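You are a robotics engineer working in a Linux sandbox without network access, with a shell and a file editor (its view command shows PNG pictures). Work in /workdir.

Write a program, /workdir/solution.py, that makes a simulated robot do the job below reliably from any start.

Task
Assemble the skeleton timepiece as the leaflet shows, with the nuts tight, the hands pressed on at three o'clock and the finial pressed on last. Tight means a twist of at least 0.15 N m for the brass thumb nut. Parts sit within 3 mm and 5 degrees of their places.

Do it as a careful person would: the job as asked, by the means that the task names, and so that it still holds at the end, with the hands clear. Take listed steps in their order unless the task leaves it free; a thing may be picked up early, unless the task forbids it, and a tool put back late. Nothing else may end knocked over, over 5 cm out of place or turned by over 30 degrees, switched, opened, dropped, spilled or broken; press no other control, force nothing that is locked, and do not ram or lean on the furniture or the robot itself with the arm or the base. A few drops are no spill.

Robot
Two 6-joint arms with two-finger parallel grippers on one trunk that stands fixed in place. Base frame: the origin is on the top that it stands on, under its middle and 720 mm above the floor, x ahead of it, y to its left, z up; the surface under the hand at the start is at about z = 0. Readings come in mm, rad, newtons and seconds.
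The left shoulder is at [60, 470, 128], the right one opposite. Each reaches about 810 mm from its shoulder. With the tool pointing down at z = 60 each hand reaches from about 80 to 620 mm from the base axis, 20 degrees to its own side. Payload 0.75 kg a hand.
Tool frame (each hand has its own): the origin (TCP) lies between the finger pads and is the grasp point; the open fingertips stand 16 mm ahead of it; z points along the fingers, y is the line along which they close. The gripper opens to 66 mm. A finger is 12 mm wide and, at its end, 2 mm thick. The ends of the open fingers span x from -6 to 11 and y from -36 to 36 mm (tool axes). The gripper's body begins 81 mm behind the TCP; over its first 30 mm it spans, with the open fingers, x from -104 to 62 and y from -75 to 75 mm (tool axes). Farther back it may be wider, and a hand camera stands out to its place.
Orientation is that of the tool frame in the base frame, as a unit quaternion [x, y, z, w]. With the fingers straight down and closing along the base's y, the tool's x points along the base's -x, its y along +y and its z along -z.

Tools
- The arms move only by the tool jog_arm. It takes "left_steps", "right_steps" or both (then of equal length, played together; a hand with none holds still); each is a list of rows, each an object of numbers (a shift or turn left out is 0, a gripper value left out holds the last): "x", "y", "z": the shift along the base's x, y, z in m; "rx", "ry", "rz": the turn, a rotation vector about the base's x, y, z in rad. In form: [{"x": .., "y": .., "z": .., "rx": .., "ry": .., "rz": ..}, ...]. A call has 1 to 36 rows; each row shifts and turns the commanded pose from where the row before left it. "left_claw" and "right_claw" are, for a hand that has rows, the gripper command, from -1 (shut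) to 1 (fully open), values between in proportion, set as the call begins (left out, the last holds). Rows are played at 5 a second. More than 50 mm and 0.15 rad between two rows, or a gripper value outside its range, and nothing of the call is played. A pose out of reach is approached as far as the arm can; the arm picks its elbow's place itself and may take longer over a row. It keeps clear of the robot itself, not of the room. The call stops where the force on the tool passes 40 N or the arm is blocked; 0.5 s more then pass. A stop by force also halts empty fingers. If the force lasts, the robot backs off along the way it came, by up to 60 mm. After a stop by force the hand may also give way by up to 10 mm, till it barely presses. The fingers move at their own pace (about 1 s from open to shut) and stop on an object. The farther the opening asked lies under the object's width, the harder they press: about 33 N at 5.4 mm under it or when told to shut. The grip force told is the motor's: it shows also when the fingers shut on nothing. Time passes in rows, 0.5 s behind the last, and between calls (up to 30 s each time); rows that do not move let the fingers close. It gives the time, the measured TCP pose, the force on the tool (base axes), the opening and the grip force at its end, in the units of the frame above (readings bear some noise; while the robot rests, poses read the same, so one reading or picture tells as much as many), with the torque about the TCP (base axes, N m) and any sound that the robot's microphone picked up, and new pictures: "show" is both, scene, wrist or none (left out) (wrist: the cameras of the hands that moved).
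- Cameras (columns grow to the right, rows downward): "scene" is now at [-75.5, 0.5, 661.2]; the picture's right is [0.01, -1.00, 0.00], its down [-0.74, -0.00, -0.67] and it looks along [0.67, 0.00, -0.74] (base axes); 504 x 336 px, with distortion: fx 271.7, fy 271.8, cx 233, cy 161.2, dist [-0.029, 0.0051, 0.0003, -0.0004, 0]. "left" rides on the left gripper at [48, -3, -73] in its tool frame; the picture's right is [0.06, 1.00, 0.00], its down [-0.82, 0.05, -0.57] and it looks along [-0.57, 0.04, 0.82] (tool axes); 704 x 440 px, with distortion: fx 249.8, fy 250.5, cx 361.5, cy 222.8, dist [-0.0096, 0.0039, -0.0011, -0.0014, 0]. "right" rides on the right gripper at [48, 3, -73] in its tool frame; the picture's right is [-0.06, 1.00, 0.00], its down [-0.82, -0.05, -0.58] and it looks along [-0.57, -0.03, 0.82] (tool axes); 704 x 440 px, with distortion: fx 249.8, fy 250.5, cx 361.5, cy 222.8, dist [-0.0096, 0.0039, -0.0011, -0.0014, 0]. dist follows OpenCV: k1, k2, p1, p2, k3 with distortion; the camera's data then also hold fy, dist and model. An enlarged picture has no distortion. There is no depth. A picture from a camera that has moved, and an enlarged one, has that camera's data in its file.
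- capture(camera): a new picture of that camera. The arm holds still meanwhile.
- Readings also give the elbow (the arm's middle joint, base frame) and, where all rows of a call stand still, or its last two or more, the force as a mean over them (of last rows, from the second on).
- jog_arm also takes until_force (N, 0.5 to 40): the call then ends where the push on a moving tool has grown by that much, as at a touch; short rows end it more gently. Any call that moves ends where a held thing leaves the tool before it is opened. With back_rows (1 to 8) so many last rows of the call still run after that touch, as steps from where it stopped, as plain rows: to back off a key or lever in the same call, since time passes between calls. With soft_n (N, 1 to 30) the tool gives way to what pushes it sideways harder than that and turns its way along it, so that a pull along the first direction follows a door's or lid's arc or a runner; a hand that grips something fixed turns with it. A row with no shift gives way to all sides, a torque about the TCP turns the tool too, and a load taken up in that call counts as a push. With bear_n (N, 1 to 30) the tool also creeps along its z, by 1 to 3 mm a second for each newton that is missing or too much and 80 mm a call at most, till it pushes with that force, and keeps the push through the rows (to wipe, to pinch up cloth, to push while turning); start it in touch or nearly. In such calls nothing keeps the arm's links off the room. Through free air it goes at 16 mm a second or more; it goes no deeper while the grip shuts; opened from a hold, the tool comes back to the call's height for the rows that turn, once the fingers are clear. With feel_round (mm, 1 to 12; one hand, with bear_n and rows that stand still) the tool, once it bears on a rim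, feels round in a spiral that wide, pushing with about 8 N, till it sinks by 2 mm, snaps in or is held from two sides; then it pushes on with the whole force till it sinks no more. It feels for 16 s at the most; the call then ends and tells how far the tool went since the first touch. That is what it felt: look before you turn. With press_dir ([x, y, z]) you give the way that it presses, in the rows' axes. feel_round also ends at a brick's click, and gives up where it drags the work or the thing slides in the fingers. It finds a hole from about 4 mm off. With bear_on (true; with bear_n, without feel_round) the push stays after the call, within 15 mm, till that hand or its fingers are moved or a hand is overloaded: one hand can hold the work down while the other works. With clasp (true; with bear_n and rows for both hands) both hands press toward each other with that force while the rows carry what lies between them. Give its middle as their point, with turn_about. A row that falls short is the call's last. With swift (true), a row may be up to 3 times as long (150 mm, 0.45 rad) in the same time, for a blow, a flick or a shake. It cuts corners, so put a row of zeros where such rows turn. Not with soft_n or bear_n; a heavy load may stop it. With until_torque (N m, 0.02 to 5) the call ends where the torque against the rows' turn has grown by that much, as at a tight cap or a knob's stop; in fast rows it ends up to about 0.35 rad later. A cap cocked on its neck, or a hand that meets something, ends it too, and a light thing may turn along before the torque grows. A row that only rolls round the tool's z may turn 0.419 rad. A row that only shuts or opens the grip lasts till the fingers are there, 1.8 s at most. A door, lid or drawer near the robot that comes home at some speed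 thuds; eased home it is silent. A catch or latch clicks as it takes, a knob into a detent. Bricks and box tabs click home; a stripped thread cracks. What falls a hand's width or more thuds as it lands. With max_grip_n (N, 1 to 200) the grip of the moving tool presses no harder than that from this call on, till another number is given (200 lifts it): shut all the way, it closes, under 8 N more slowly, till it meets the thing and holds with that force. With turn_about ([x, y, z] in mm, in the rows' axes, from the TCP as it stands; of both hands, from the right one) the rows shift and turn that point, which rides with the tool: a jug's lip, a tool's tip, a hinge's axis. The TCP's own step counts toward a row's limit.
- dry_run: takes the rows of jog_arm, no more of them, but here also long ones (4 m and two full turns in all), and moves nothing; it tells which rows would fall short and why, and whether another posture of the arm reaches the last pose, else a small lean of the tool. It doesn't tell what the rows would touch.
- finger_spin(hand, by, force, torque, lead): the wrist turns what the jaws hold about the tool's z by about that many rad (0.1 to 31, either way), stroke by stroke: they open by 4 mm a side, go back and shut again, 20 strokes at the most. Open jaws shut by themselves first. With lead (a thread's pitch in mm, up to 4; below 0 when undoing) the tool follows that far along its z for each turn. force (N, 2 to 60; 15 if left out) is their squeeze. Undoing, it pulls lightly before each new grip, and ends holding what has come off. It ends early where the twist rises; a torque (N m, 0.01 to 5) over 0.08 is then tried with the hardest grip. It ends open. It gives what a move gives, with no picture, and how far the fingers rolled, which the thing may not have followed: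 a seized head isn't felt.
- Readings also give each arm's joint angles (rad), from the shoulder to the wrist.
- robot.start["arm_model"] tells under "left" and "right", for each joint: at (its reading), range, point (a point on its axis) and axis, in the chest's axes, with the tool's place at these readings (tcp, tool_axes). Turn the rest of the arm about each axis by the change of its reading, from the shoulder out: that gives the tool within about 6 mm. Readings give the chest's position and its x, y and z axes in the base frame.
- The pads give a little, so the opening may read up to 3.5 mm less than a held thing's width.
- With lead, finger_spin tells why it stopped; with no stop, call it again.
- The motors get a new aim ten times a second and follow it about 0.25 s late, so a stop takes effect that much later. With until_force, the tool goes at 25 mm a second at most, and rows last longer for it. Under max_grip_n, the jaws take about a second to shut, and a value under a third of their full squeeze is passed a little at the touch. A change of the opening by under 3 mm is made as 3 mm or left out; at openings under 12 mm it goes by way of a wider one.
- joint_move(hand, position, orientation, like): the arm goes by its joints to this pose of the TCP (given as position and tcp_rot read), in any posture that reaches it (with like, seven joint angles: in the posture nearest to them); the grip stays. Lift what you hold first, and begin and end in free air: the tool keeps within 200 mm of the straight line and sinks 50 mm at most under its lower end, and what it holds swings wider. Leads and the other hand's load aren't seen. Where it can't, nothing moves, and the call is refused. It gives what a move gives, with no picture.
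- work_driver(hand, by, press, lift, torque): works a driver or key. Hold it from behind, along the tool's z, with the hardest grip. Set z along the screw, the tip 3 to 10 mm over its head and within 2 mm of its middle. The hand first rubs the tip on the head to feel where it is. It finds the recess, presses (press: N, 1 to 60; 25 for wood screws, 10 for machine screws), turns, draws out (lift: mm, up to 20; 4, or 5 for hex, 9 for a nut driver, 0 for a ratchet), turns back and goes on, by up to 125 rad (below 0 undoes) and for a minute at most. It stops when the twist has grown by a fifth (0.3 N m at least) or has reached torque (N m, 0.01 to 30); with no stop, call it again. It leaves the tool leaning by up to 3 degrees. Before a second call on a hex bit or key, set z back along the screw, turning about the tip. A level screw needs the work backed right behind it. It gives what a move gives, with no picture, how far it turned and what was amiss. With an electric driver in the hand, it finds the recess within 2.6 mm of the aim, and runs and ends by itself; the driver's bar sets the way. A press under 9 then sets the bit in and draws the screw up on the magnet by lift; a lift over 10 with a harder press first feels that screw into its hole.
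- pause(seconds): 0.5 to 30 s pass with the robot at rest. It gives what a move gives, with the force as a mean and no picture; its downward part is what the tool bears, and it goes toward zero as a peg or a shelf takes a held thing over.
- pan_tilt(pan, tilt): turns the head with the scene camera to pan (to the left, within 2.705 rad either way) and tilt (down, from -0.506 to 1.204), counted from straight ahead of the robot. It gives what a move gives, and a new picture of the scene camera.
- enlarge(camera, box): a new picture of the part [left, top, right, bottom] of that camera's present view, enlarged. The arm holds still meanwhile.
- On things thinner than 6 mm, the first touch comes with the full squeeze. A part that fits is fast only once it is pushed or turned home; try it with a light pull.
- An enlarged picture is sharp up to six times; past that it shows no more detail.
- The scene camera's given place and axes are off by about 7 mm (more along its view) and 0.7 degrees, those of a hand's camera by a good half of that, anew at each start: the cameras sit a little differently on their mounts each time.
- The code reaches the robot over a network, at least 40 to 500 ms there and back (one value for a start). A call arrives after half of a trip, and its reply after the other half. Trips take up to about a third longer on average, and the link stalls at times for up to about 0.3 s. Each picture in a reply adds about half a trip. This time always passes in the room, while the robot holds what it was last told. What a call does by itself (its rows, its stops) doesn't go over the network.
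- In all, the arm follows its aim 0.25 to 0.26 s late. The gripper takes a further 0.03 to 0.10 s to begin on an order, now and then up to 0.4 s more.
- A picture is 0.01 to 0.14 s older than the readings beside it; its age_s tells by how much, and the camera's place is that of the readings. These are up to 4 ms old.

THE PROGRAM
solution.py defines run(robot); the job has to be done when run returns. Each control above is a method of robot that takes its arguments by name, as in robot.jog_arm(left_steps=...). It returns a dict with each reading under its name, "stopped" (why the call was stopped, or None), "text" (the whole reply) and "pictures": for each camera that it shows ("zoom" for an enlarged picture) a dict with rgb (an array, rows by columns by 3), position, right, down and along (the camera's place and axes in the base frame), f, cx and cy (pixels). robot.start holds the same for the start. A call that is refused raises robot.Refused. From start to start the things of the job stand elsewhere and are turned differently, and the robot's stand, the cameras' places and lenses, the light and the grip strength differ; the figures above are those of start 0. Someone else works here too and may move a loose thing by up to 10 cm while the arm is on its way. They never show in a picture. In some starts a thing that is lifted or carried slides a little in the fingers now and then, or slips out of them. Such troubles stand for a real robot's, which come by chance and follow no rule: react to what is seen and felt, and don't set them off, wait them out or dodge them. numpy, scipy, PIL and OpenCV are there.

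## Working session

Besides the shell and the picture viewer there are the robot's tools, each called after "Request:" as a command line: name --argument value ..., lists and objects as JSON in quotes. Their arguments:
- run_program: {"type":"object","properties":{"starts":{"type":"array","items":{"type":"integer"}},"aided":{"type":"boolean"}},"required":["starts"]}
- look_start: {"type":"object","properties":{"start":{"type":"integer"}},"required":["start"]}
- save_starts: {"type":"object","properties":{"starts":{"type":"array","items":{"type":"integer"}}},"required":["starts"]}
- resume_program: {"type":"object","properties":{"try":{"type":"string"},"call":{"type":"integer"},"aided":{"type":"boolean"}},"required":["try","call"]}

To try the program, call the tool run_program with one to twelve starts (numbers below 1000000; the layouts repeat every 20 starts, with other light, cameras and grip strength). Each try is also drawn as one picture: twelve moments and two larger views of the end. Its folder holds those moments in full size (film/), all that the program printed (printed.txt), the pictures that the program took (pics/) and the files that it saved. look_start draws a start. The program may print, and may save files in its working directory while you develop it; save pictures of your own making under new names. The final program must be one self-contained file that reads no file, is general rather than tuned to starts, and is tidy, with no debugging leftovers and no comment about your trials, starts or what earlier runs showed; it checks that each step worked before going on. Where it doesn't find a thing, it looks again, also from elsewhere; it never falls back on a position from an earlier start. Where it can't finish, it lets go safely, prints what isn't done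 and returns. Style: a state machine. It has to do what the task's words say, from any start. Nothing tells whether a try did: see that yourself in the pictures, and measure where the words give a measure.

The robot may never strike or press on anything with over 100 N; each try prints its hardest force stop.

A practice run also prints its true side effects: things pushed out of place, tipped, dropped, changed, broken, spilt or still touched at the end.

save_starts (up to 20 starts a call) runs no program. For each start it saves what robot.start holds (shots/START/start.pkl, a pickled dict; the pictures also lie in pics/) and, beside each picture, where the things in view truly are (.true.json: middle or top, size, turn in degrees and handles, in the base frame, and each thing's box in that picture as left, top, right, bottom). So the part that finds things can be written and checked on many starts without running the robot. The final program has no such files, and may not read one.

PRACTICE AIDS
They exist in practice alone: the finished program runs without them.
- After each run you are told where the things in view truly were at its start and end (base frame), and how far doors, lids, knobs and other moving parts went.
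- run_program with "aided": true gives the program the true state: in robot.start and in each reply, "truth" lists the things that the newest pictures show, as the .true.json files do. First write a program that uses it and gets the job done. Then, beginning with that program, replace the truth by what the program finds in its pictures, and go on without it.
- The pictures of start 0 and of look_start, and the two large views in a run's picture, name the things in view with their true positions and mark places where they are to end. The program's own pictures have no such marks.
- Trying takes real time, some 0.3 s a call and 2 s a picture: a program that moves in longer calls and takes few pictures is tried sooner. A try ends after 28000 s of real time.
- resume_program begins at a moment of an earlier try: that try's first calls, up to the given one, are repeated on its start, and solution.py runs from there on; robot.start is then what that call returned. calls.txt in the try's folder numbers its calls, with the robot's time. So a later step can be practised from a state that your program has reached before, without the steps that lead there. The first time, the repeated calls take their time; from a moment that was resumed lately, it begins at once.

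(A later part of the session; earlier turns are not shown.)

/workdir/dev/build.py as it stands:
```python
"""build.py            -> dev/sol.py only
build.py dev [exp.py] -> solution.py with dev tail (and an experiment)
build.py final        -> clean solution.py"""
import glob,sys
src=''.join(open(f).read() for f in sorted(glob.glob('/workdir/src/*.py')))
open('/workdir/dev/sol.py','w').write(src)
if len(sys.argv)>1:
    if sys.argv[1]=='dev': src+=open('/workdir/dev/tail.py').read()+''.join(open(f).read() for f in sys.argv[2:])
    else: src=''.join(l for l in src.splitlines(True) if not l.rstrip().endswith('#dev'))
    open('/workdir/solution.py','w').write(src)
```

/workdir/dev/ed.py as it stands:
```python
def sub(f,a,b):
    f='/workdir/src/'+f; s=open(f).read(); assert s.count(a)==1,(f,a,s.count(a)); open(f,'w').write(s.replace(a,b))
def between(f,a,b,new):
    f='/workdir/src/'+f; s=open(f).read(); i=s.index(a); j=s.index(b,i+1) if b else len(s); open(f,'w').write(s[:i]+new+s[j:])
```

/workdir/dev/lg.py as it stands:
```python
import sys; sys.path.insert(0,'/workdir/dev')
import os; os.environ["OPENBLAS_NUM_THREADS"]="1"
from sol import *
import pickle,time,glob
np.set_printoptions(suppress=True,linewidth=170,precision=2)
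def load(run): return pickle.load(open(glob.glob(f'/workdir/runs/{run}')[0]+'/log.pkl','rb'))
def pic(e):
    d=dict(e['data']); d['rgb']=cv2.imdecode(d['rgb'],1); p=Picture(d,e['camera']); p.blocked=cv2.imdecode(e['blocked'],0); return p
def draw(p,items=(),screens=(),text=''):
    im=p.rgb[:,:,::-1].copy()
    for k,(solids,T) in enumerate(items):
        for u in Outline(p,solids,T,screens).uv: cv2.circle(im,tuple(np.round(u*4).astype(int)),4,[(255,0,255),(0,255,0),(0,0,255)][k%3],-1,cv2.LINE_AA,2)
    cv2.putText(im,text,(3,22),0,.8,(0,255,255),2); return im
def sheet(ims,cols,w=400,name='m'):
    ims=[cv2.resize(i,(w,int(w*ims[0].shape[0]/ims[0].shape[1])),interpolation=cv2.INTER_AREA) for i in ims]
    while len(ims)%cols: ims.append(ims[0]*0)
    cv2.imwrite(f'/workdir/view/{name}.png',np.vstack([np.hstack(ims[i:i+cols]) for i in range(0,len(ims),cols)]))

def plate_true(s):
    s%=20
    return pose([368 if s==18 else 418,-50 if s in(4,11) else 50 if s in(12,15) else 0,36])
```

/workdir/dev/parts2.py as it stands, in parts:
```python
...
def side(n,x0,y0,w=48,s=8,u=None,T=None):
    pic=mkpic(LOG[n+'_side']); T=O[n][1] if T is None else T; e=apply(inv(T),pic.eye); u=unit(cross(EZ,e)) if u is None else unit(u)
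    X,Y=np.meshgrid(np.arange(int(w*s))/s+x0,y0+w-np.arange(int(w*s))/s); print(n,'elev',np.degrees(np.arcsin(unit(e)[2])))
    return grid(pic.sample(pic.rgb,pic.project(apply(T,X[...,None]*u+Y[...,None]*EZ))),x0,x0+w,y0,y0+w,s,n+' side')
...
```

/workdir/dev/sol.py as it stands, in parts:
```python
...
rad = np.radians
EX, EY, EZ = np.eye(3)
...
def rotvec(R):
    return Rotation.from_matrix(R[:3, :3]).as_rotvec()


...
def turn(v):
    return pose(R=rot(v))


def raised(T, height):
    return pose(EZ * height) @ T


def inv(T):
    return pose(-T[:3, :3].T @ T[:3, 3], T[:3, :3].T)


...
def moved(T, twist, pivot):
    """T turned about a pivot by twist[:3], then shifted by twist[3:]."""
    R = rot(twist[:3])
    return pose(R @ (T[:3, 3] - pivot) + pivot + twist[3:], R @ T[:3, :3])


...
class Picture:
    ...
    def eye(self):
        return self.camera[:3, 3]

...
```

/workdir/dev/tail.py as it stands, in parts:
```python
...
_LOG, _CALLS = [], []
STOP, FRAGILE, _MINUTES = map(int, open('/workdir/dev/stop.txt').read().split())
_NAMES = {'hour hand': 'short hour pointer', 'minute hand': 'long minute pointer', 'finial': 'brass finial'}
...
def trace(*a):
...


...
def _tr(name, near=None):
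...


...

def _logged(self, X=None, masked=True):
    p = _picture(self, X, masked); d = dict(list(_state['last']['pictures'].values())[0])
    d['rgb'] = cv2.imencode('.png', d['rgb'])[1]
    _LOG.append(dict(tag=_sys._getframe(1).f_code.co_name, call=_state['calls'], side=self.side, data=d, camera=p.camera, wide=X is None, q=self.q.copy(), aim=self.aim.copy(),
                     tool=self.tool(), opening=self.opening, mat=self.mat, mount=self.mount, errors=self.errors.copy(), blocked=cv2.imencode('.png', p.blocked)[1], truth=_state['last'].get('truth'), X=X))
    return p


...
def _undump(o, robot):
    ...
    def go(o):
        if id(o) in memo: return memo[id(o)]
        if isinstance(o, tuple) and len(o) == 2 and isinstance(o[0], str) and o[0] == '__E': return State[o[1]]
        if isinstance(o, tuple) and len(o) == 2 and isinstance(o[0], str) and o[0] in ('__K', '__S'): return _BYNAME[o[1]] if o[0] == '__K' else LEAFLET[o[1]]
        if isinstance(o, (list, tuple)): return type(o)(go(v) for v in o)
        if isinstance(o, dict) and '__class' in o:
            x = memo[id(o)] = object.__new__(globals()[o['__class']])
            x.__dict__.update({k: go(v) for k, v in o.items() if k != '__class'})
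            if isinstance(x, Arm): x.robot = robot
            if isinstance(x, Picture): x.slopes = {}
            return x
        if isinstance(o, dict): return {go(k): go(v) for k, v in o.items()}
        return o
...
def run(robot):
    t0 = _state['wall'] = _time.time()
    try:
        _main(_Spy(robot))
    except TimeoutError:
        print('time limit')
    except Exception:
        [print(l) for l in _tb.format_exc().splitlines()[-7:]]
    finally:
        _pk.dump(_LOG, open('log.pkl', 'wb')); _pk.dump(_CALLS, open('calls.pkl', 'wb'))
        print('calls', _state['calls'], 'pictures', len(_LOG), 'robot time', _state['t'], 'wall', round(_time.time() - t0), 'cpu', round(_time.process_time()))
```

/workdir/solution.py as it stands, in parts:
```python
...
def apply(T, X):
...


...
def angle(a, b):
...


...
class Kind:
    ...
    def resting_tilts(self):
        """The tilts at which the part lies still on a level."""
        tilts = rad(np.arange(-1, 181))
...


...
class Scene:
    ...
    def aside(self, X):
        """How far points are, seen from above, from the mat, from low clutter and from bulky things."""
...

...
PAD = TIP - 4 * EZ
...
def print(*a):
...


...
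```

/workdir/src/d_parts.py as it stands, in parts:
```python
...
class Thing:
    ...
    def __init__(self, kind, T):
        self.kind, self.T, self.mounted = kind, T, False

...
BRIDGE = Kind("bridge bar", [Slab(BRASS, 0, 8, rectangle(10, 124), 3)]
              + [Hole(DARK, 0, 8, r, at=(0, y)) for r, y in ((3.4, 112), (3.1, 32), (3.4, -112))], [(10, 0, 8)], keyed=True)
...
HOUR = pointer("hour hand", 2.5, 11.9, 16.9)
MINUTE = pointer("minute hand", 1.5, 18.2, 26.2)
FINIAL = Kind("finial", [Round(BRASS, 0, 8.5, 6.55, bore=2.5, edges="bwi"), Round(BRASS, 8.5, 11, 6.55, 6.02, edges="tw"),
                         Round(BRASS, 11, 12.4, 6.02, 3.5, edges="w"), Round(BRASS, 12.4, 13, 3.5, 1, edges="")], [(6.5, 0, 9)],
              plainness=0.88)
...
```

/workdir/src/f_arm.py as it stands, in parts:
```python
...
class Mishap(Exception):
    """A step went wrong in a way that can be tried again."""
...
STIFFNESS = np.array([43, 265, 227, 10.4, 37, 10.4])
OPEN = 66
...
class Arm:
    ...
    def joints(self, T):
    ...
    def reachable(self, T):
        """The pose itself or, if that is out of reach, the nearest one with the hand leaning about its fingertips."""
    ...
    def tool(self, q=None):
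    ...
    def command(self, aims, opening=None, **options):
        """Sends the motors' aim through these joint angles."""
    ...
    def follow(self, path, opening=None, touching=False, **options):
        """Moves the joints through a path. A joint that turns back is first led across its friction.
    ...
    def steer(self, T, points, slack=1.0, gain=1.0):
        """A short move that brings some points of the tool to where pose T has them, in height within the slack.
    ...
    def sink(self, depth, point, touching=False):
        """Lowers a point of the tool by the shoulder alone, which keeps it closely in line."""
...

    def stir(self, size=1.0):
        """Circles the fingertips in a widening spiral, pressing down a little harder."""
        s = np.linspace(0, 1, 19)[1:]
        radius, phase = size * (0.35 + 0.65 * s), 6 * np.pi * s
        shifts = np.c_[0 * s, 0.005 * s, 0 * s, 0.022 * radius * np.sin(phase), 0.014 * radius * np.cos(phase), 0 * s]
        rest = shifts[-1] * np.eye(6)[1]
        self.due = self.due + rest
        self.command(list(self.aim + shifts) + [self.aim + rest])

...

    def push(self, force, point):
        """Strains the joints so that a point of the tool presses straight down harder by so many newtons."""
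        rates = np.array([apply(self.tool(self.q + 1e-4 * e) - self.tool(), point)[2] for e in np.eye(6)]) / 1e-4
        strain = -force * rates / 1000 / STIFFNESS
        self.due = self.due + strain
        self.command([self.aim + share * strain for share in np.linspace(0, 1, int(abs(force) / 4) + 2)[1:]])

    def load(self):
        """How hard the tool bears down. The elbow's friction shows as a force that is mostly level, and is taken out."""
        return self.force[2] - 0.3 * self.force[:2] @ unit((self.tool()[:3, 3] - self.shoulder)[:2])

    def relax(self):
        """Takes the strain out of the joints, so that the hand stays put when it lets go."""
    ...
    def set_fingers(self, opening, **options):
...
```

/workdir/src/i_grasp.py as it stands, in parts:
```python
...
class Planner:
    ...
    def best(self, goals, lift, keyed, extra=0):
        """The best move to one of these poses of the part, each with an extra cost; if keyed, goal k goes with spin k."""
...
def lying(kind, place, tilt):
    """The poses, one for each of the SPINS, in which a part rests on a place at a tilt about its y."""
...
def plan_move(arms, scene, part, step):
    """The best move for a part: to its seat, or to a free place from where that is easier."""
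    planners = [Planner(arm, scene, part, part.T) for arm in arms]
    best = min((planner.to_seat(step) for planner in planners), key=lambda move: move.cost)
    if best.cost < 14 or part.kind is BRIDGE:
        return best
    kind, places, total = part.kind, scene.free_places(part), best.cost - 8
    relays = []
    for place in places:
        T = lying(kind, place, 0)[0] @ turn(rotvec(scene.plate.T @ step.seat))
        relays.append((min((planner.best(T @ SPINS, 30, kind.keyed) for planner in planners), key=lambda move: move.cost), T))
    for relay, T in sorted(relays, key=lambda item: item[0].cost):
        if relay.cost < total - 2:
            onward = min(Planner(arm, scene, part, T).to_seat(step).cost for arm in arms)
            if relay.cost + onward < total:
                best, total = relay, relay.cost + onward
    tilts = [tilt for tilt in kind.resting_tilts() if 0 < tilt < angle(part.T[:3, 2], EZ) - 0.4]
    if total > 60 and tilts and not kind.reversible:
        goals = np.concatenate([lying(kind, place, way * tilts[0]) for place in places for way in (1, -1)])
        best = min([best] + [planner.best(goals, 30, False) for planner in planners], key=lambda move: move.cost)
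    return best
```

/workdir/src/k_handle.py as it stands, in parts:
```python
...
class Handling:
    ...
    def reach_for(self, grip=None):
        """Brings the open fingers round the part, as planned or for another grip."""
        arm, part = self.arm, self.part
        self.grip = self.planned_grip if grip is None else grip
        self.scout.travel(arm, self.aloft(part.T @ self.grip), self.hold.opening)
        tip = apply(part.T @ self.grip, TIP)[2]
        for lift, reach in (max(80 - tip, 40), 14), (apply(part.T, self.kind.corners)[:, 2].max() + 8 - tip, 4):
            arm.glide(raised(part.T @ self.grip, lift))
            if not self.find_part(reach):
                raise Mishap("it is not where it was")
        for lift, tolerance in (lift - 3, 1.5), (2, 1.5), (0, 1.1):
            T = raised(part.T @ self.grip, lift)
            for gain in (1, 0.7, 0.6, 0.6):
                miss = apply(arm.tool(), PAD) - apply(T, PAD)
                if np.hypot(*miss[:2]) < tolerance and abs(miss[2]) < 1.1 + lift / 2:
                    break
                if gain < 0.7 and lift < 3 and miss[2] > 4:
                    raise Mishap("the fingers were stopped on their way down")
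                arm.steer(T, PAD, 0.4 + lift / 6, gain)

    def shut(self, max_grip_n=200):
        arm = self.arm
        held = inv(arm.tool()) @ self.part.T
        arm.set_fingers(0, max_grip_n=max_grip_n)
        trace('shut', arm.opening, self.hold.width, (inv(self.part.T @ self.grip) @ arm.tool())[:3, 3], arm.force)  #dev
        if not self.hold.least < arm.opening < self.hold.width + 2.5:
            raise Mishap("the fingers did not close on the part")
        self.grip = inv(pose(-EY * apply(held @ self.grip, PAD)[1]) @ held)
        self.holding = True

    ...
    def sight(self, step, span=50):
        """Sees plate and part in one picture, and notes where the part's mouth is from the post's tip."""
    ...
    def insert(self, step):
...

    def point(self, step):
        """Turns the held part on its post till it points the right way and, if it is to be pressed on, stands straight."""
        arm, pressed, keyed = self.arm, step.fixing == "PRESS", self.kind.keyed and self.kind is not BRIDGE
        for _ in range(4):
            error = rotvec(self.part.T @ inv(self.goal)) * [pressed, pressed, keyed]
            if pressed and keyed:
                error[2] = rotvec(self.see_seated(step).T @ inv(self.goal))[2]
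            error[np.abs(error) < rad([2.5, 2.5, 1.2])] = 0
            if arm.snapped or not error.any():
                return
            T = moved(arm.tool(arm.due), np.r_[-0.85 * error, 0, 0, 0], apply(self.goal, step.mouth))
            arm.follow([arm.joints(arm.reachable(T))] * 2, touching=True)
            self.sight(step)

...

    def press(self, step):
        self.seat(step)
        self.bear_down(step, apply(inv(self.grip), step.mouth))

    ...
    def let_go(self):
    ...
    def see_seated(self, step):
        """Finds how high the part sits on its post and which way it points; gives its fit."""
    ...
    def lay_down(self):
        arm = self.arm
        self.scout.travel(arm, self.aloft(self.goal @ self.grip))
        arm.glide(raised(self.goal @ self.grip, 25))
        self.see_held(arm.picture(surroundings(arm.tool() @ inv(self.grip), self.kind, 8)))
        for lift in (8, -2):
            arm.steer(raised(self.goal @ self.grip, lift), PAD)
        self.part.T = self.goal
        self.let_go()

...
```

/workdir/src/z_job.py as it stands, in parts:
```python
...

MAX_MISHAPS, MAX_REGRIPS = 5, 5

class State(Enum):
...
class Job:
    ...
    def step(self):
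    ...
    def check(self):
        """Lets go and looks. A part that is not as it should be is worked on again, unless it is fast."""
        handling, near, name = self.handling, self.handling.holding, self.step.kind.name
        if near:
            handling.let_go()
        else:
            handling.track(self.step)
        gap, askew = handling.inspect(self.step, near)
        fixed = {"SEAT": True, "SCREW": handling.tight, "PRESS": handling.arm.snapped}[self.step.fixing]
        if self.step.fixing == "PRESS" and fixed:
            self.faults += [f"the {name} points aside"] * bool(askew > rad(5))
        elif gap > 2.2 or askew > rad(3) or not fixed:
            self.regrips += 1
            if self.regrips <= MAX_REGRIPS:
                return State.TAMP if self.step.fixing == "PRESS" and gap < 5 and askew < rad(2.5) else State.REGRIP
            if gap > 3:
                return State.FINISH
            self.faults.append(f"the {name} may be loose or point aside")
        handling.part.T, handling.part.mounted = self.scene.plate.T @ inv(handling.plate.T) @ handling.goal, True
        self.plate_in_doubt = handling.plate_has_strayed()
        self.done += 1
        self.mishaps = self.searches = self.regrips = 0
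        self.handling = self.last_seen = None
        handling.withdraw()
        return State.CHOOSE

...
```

Request:
run_program --starts '[7]'

```text
start 7: the program ran to its end; ended at 31 s after 14 calls; force stops 0; side effects: none; picture: runs/039_start7/film.png
truly, at the start (base frame, mm): mainspring barrel middle [493.0, 383.0, 32.0], turned -44.0 degrees; center wheel middle [386.0, 335.0, 32.0], turned -90.0 degrees; third wheel middle [476.0, 250.0, 32.0], turned -90.0 degrees; fourth wheel middle [389.0, 172.0, 32.0], turned 75.0 degrees; escape wheel middle [227.0, 1.0, 32.0], turned 27.0 degrees; pallet anchor middle [331.0, 197.0, 32.0], turned -90.0 degrees; brass pillar middle [328.0, 331.0, 33.0], turned 8.0 degrees; brass pillar middle [280.0, 162.0, 33.0], turned 60.0 degrees; bridge bar middle [281.0, 0.0, 24.0], turned -90.0 degrees; clock face middle [391.0, -239.0, 18.0], turned -69.0 degrees; bell stem middle [473.0, -219.0, 35.0], turned -22.0 degrees; steel bell middle [481.0, -270.0, 20.0], turned -90.0 degrees; brass thumb nut middle [232.0, -145.0, 17.0], turned 130.0 degrees; brass thumb nut middle [326.0, -260.0, 17.0], turned -90.0 degrees; brass thumb nut middle [316.0, -330.0, 17.0], turned -90.0 degrees; short hour pointer middle [499.0, -176.0, 15.0], turned 91.0 degrees
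truly, at the end (base frame, mm): mainspring barrel middle [493.0, 383.0, 32.0], turned -44.0 degrees; center wheel middle [386.0, 335.0, 32.0], turned -90.0 degrees; third wheel middle [476.0, 250.0, 32.0], turned -90.0 degrees; fourth wheel middle [389.0, 172.0, 32.0], turned 75.0 degrees; escape wheel middle [227.0, 1.0, 32.0], turned 27.0 degrees; pallet anchor middle [331.0, 197.0, 32.0], turned -90.0 degrees; brass pillar middle [328.0, 331.0, 33.0], turned 8.0 degrees; brass pillar middle [280.0, 162.0, 33.0], turned 60.0 degrees; bridge bar middle [281.0, 0.0, 24.0], turned -90.0 degrees; clock face middle [391.0, -239.0, 18.0], turned -69.0 degrees; bell stem middle [473.0, -219.0, 35.0], turned -22.0 degrees; steel bell middle [481.0, -270.0, 20.0], turned -90.0 degrees; brass thumb nut middle [232.0, -145.0, 17.0], turned 130.0 degrees; brass thumb nut middle [326.0, -260.0, 17.0], turned -90.0 degrees; brass thumb nut middle [316.0, -330.0, 17.0], turned -90.0 degrees; short hour pointer middle [499.0, -176.0, 15.0], turned 91.0 degrees
#274 left [  82.05   38.41   70.35   -8.73   66.57 -117.6 ] 0.5299505214181421 [[  0.91  -0.38   0.16 165.39]
 [ -0.37  -0.93  -0.07 -56.97]
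 [  0.17   0.    -0.98  16.98]]
#275 9 [ 0.69 -1.02  0.8 ] [1.  3.  1.9] [ -0.97  -2.07 -24.01  -1.54   9.62   2.39] []
#276 2 [-0.37  0.52  1.81] [-0.8  7.8  1.4] [ -0.94  -2.63 -24.72  -1.2    6.67  -4.11] []
#277 2 [-0.16  0.55  2.31] [-1.   1.8 -1.1] [ -0.81 -20.5  -21.47  -4.88   0.45  -3.64] []
#278 2 [ 0.05 -0.31  2.53] [ 0.1  0.1 -1. ] [ -0.86 -20.12 -21.73  -2.47   2.77  -4.33] []
#279 2 [ 0.8  -0.41  1.06] [-0.5  4.6  1.1] [ -1.19  -3.79 -21.65   2.46   9.64  -4.95] []
#280 0 [ 0.47 -0.02 -0.79] [-1.3 12.1  1. ] [ -1.05  -8.74 -18.59   4.73   2.82   1.24] []
#281 0 [-0.68  0.44 -0.84] [-0.6  2.5 -2.9] [ -1.16 -26.59 -16.52   0.61   2.2    1.35] []
#281 calls 281 pictures 0 robot time 30.9 wall 33 cpu 6
```

```bash
cd /workdir; python dev/build.py dev; cd dev; cat > t29.py <<'EOF'
from lg import *
src=open('/workdir/solution.py').read(); G={}; exec(src,G); G['trace']=print
class R: start={}; Refused=Exception
job=G['_resume'](R,'038_start1',234); sc=job.scout; S=job.scene
p=[p for p in S.parts if p.kind.name=='finial'][0]; print(p.T, S.aside(np.array([[499,y,5.] for y in (-396,-393,-390,-387)])))
P=G['Planner'](sc.arms[1],S,p,p.T)
for h,f,c in P.picks[:14]: print(round(np.degrees(h.pitch)),apply(h.T,PAD),'%.1f'%h.cost,c.min().round(1),c.argmin())
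print([np.degrees(t) for t in p.kind.resting_tilts()])
for pitch in (60,-60,50,-50):
  print(pitch,[(apply(h.T,PAD).round(1).tolist(),c.min().round(1)) for h,f,c in P.picks if round(np.degrees(h.pitch))==pitch][:4])
m=G['plan_move'](sc.arms,S,p,G['LEAFLET'][17]); print(m.cost,m.final,np.degrees(m.hold.pitch),m.goal)
EOF
python t29.py
```

```text
[[   1.     -0.01    0.02  499.68]
 [   0.02   -0.03   -1.   -390.23]
 [   0.01    1.     -0.03    6.8 ]
 [   0.      0.      0.      1.  ]] [[  6.07   3.21   0.36  -3.93]
 [ 96.73  99.59 102.44 102.49]
 [ 41.43  41.43  41.43  41.43]]
80 [0. 0. 8.] 3.4 34.1 24
-80 [0. 0. 8.] 3.0 36.3 8
90 [0. 0. 8.] 3.0 36.7 24
110 [0. 0. 8.] 2.7 36.8 24
100 [0. 0. 8.] 3.0 36.8 24
90 [ 0.   0.  10.2] 9.0 38.0 24
-100 [ 0.38  0.   10.17] 7.7 38.6 8
-90 [ 0.   0.  10.2] 8.3 39.1 8
80 [0.38 0.   7.83] 6.3 39.2 24
-80 [-0.38  0.    7.83] 6.0 39.2 8
-80 [-0.38  0.   10.17] 8.3 39.6 8
110 [-0.75  0.   10.07] 8.3 39.6 24
100 [-0.38  0.   10.17] 9.0 39.9 24
90 [0.   0.   7.87] 6.3 40.0 24
[np.float64(0.0), np.float64(90.0)]
60 [([-1.1, 0.0, 3.8], np.float64(81.4)), ([-1.1, 0.0, 6.1], np.float64(84.3)), ([0.0, 0.0, 3.3], np.float64(111.1)), ([0.0, 0.0, 5.7], np.float64(113.7))]
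-60 [([1.1, 0.0, 3.8], np.float64(81.8)), ([1.1, 0.0, 6.1], np.float64(84.5)), ([0.0, 0.0, 3.3], np.float64(111.3)), ([0.0, 0.0, 5.7], np.float64(113.9))]
50 [([-1.4, 0.0, 6.3], np.float64(285.5)), ([0.0, 0.0, 5.7], np.float64(292.8)), ([0.0, 0.0, 8.0], np.float64(295.6)), ([1.4, 0.0, 7.4], np.float64(314.3))]
-50 [([1.4, 0.0, 4.0], np.float64(100.7)), ([1.4, 0.0, 6.3], np.float64(103.1)), ([0.0, 0.0, 1.0], np.float64(119.2)), ([1.4, 0.0, 1.6], np.float64(120.4))]
86.80017378734108 True 59.99999999999999 [[ -0.2   -0.98   0.   399.5 ]
 [  0.98  -0.2    0.    37.19]
 [  0.     0.     1.   119.  ]
 [  0.     0.     0.     1.  ]]
```

```bash
cd /workdir/dev; cat > /tmp/e2.py <<'EOF'
import sys; sys.path.insert(0,'/workdir/dev')
from ed import *
between('k_handle.py','        for lift, tolerance in (lift - 3','    def shut','''        for lift, tolerance in (lift - 3, 1.5), (2, 1.5), (0, 1.1):
            T = raised(part.T @ self.grip, lift)
            for gain in (1, 0.7, 0.6, 0.6, 0):
                miss = apply(arm.tool(), PAD) - apply(T, PAD)
                aside = np.hypot(*miss[:2])
                trace('  reach', lift, gain, miss, arm.load()) if gain < 0.65 else 0  #dev
                if aside < tolerance and abs(miss[2]) < 1.1 + lift / 2:
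                    break
                if miss[2] > 3 and (gain == 0 and lift < 3 or arm.load() > 10):
                    raise Mishap("the fingers were stopped on their way down")
                if 0 < gain < 1 and aside < tolerance + 0.5 and abs(miss[2]) > 2:
                    arm.sink(miss[2], PAD)
                elif gain:
                    arm.steer(T, PAD, 0.4 + lift / 6, gain)

''')
between('k_handle.py','    def point(self','    def press(self','''    def misturn(self, step):
        """How far the held part is turned on its post and, if it is to be pressed on, cocked; zero where that is slight."""
        pressed, keyed = step.fixing == "PRESS", self.kind.keyed and self.kind is not BRIDGE
        error = rotvec(self.arm.tool() @ inv(self.grip) @ inv(self.goal)) * [pressed, pressed, keyed]
        return error * (np.abs(error) > rad([4.5, 4.5, 1.2]))

    def point(self, step):
        """Turns the held part on its post till it is straight. A clock hand is looked at closely for that."""
        arm = self.arm
        for _ in range(4):
            if self.kind in (HOUR, MINUTE):
                self.grip = turn(-EZ * rotvec(inv(self.part.T) @ self.see_seated(step).T)[2]) @ self.grip
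            if arm.snapped or not self.misturn(step).any():
                return
            T = moved(arm.tool(arm.due), np.r_[-0.85 * self.misturn(step), 0, 0, 0], apply(self.goal, step.mouth))
            arm.follow([arm.joints(arm.reachable(T))] * 2, touching=True)
            self.sight(step)

    def bear_down(self, step, point):
        """Presses harder each time, till the part snaps home, the fingers slide or the arm can do no more.

        The finial cocks easily, so it is worked round under the load.
        """
        arm = self.arm
        top = apply(arm.tool(), point)[2]
        with suppress(Mishap):
            for _ in range(12):
                if arm.snapped or apply(arm.tool(), point)[2] < top - 6 or arm.load() > 22:
                    return
                arm.push(5 if arm.load() < 2 else 3, point)
                trace('  push', _, 'sunk', top - apply(arm.tool(), point)[2], 'load', arm.load(), arm.force, _tr(_NAMES[self.kind.name]))  #dev
                if self.kind is FINIAL and arm.load() > 6 and not arm.snapped:
                    arm.stir(0.6, 0)
                    trace('  stirred', 'sunk', top - apply(arm.tool(), point)[2], 'load', arm.load(), arm.force, _tr(_NAMES[self.kind.name]))  #dev
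                if self.holding and not arm.snapped and (self.misturn(step).any() or apply(arm.tool(), point)[2] < top - 4):
                    self.sight(step)
                    self.point(step)

''')
sub('k_handle.py','''        arm = self.arm
        arm.relax()
        arm.set_fingers(min(OPEN, self.hold.width + 8), max_grip_n=200)''','''        arm = self.arm
        with suppress(Mishap):
            arm.relax()
        arm.set_fingers(min(OPEN, self.hold.width + 8), max_grip_n=200)''')
sub('k_handle.py','''        self.part.T = self.goal
        self.let_go()''','''        self.part.T, self.part.relays = self.goal, self.part.relays + 1
        self.let_go()''')
sub('d_parts.py','self.kind, self.T, self.mounted = kind, T, False','self.kind, self.T, self.mounted, self.relays = kind, T, False, 0')
sub('f_arm.py','def stir(self, size=1.0):','def stir(self, size=1.0, harder=0.005):')
sub('f_arm.py','0.005 * s, 0 * s','harder * s, 0 * s')
between('f_arm.py','    def push(self','    def load','''    def push(self, force, point):
        """Strains the joints so that a point of the tool presses straight down harder by so many newtons.

        It eases off at the end, so that nothing gives way between two calls, when no sound is told.
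        """
        rates = np.array([apply(self.tool(self.q + 1e-4 * e) - self.tool(), point)[2] for e in np.eye(6)]) / 1e-4
        strain = -rates / 1000 / STIFFNESS
        self.due = self.due + force * strain
        self.command([self.aim + (force + extra) * strain for extra in (0, 3, 3, 3, 3, 3, 0)])

''')
between('i_grasp.py','    tilts = [tilt for tilt in kind.resting_tilts() if 0 <',None,'''    tilt = np.arccos(abs(part.T[2, 2]) if kind.reversible else np.clip(part.T[2, 2], -1, 1))
    sideways = [other for other in kind.resting_tilts() if 0 < other < tilt + 0.4]
    if total > 45 and sideways and places:
        goals = np.concatenate([lying(kind, place, way * sideways[0]) for place in places for way in (1, -1)])
        relay = min((planner.best(goals, 30, False) for planner in planners), key=lambda move: move.cost)
        if relay.cost + 20 + 40 * part.relays * (sideways[0] > tilt - 0.4) < total:
            return relay
    return best


''')
sub('z_job.py','''                return State.TAMP if self.step.fixing == "PRESS" and gap < 5 and askew < rad(2.5) else State.REGRIP''','''                tampable = self.step.fixing == "PRESS" and gap < 5 and askew < rad(2.5)
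                return State.TAMP if tampable and self.regrips % 2 else State.REGRIP''')
sub('z_job.py','MAX_MISHAPS, MAX_REGRIPS = 5, 5','MAX_MISHAPS, MAX_REGRIPS = 5, 4')
EOF
python /tmp/e2.py; sed -i 's/            if isinstance(x, Picture): x.slopes = {}/            if isinstance(x, Picture): x.slopes = {}\n            if isinstance(x, Thing): x.relays = getattr(x, "relays", 0)/' tail.py; cd ..;  python dev/build.py dev; cd dev; python t29.py | tail -4; sed -n '/^def plan_move/,$p' ../src/i_grasp.py
```

```text
34.99122911846053 False 80.0 [[ -0.92   0.     0.38 227.51]
 [  0.38  -0.     0.92 -66.01]
 [  0.     1.     0.    16.55]
 [  0.     0.     0.     1.  ]]
def plan_move(arms, scene, part, step):
    """The best move for a part: to its seat, or to a free place from where that is easier."""
    planners = [Planner(arm, scene, part, part.T) for arm in arms]
    best = min((planner.to_seat(step) for planner in planners), key=lambda move: move.cost)
    if best.cost < 14 or part.kind is BRIDGE:
        return best
    kind, places, total = part.kind, scene.free_places(part), best.cost - 8
    relays = []
    for place in places:
        T = lying(kind, place, 0)[0] @ turn(rotvec(scene.plate.T @ step.seat))
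        relays.append((min((planner.best(T @ SPINS, 30, kind.keyed) for planner in planners), key=lambda move: move.cost), T))
    for relay, T in sorted(relays, key=lambda item: item[0].cost):
        if relay.cost < total - 2:
            onward = min(Planner(arm, scene, part, T).to_seat(step).cost for arm in arms)
            if relay.cost + onward < total:
                best, total = relay, relay.cost + onward
    tilt = np.arccos(abs(part.T[2, 2]) if kind.reversible else np.clip(part.T[2, 2], -1, 1))
    sideways = [other for other in kind.resting_tilts() if 0 < other < tilt + 0.4]
    if total > 45 and sideways and places:
        goals = np.concatenate([lying(kind, place, way * sideways[0]) for place in places for way in (1, -1)])
        relay = min((planner.best(goals, 30, False) for planner in planners), key=lambda move: move.cost)
        if relay.cost + 20 + 40 * part.relays * (sideways[0] > tilt - 0.4) < total:
            return relay
    return best
```

```bash
cd /workdir; df -h . | tail -1; du -sh runs; du -sh runs/038_start7/* | sort -h | tail -4; cd dev; python - <<'EOF'
s=open('tail.py').read()
s=s.replace("    d['rgb'] = cv2.imencode('.png', d['rgb'])[1]\n","    d['rgb'] = cv2.imencode('.jpg', d['rgb'], [cv2.IMWRITE_JPEG_QUALITY, 97, cv2.IMWRITE_JPEG_SAMPLING_FACTOR, cv2.IMWRITE_JPEG_SAMPLING_FACTOR_444])[1]; _flush()\n")
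s=s.replace("def _logged(self","def _flush():\n    with open('log.pkl', 'ab') as f: _pk.dump(_LOG, f)\n    _LOG.clear()\n\n\ndef _logged(self")
s=s.replace("_pk.dump(_LOG, open('log.pkl', 'wb')); ","_flush(); ").replace("'pictures', len(_LOG), ","")
open('tail.py','w').write(s)
s=open('lg.py').read()
s=s.replace("def load(run): return pickle.load(open(glob.glob(f'/workdir/runs/{run}')[0]+'/log.pkl','rb'))","""def load(run):
    f=open(glob.glob(f'/workdir/runs/{run}')[0]+'/log.pkl','rb'); L=[]
    while f.peek(1): L+=pickle.load(f)
    return L
def calls(run): return pickle.load(open(f'/workdir/runs/{run}/calls.pkl','rb'))""")
open('lg.py','w').write(s)
EOF
python -c "import cv2; print(cv2.IMWRITE_JPEG_SAMPLING_FACTOR_444)"; echo "99 99 105" > stop.txt; cd ..; python dev/build.py dev; python -c "import solution"
```

```text
/dev/vda        252G  6.6G   75G   9% /
4.9G	runs
4.4M	runs/038_start7/snap_191.pkl
4.4M	runs/038_start7/snap_205.pkl
70M	runs/038_start7/log.pkl
72M	runs/038_start7/pics
1118481
```

```bash
cd /workdir/dev; cat > t30.py <<'EOF'
"""t30.py RUNNO starts...: offline plan of all steps from the first choose snapshot; prints costly ones"""
from lg import *
src=open('/workdir/solution.py').read(); G={}; exec(src,G); G['trace']=lambda *a:None
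class R: start={}; Refused=Exception
for s in sys.argv[2:]:
    run='%s_start%s'%(sys.argv[1],s); c=int(open('/workdir/runs/%s/snaps.txt'%run).read().split()[0])
    job=G['_resume'](R,run,c); sc=job.scout; S=job.scene; out=[]; t=time.time()
    for st in G['LEAFLET']:
        P=[p for p in S.parts if p.kind is st.kind and not p.mounted]
        if not P: out.append('MISSING '+st.kind.name); continue
        chain=[]
        for k in range(4):
            m=min((G['plan_move'](sc.arms,S,p,st) for p in P),key=lambda m:m.cost)
            chain.append('%s%d/%.0f'%(m.arm.side[0],round(np.degrees(m.hold.pitch)) if m.hold else 999,m.cost))
            if m.final or not m.hold: break
            tilt=round(np.degrees(angle(m.part.T[:3,2],EZ))); chain[-1]+='(t%d)'%tilt
            m.part.T=m.goal; m.part.relays+=1; P=[m.part]
        out.append(st.kind.name[:4]+':'+'>'.join(chain))
        m.part.T,m.part.mounted=S.plate.T@st.seat,True
        if st.fixing=='SCREW':
            mv,sp=G['plan_strokes'](sc.arms,S,m.part,m.part.T); out[-1]+='[%s%d,%d]'%(mv.arm.side[0],np.degrees(mv.hold.pitch)+.5,len(sp))
    print(run,' '.join(out),'%.0fs'%(time.time()-t),flush=True)
EOF
(python t30.py 038 1 7 9 11 &  python t30.py 038 13 15 17 18; wait)
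```

```text
038_start13 main:l10/0 cent:l20/1 thir:l10/1 four:l-20/2 esca:l20/4 pall:l30/8 bell:r10/1 bras:l-10/1 bras:l-10/1(t0)>r-10/1 stee:r10/5 brid:l10/3 bras:l30/4[l0,26] bras:r0/2[r0,26] bras:r10/2[r20,12] cloc:r-20/10 hour:r40/13 minu:r-30/9 fini:r20/6 49s
038_start1 main:l10/0 cent:l10/0 thir:l-10/1 four:l20/3 esca:l20/4 pall:l30/7 bell:r20/2 bras:l-10/1 bras:l-10/1(t0)>r-10/1 stee:r10/5 brid:l20/3 bras:l40/6[l0,27] bras:r0/2[r0,27] bras:r10/2[r20,13] cloc:r-10/2(t12)>l10/2 hour:r20/8 minu:r-30/8 fini:r80/35(t92)>r50/11 61s
038_start7 main:l0/0 cent:l10/0 thir:l10/1 four:l-20/2 esca:r0/2 pall:l30/7 bell:r10/1 bras:l-10/1 bras:r-40/6 stee:r10/5 brid:l20/3 bras:l20/3[l0,27] bras:r0/2[r0,26] bras:r10/2[r20,12] cloc:r30/11 hour:r10/5(t0)>r20/9 MISSING minute hand fini:r20/6 55s
038_start15 main:l0/0 cent:l0/0 thir:l10/1 four:l10/1 esca:l10/3 pall:l20/4 bell:r20/1 bras:l-10/1 bras:r-40/6 stee:r20/7 brid:l0/2 bras:l30/4[l0,27] bras:r0/2[r0,26] bras:r30/4[r40,12] cloc:r-30/13 hour:r40/18 minu:r-30/17 fini:r30/7 84s
038_start9 main:l0/0 cent:l10/0 thir:l10/1 four:l-20/2 esca:l20/4 pall:l30/7 bell:r10/1 bras:l-10/1 bras:r-40/6 stee:r10/3 brid:l20/3 bras:r40/6[l0,27] bras:r0/2[r0,26] bras:r10/2[r20,13] cloc:r20/4 hour:r30/12 minu:r-30/8 fini:r20/6 48s
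038_start17 main:l0/0 cent:l20/1 thir:l10/1 four:l20/2 esca:r20/3 MISSING pallet anchor bell:r20/1 bras:l-10/1 bras:l60/17 stee:r10/5 brid:l10/3 bras:l30/5[l0,27] bras:r0/2[r0,26] bras:r10/2[r30,13] cloc:r20/11 hour:r40/11 minu:r20/13(t30)>r-30/8 fini:r20/6 60s
038_start18 main:l0/0 cent:l0/0 thir:l0/1 four:l10/1 esca:l20/3 pall:l20/4 bell:r10/0 bras:l-10/1 bras:r-10/2 stee:r10/3 brid:l10/2 bras:l30/4[l0,26] bras:r0/2[r0,26] bras:r10/2[r0,26] cloc:r20/3 hour:r40/16 minu:r-20/7 fini:r20/6 52s
038_start11 main:l10/0 cent:l20/1 thir:l-20/2 four:l40/6 esca:r0/2 pall:l0/3(t0)>r0/2 bell:r-10/1 bras:l-10/1 bras:l60/7(t90)>r-10/1 stee:r10/5 brid:r0/3 bras:r30/5[l0,26] bras:r0/2[r0,27] bras:r0/2[r0,27] cloc:r10/2 hour:r0/5(t0)>r10/7 minu:r-20/16 fini:r30/10 91s
```

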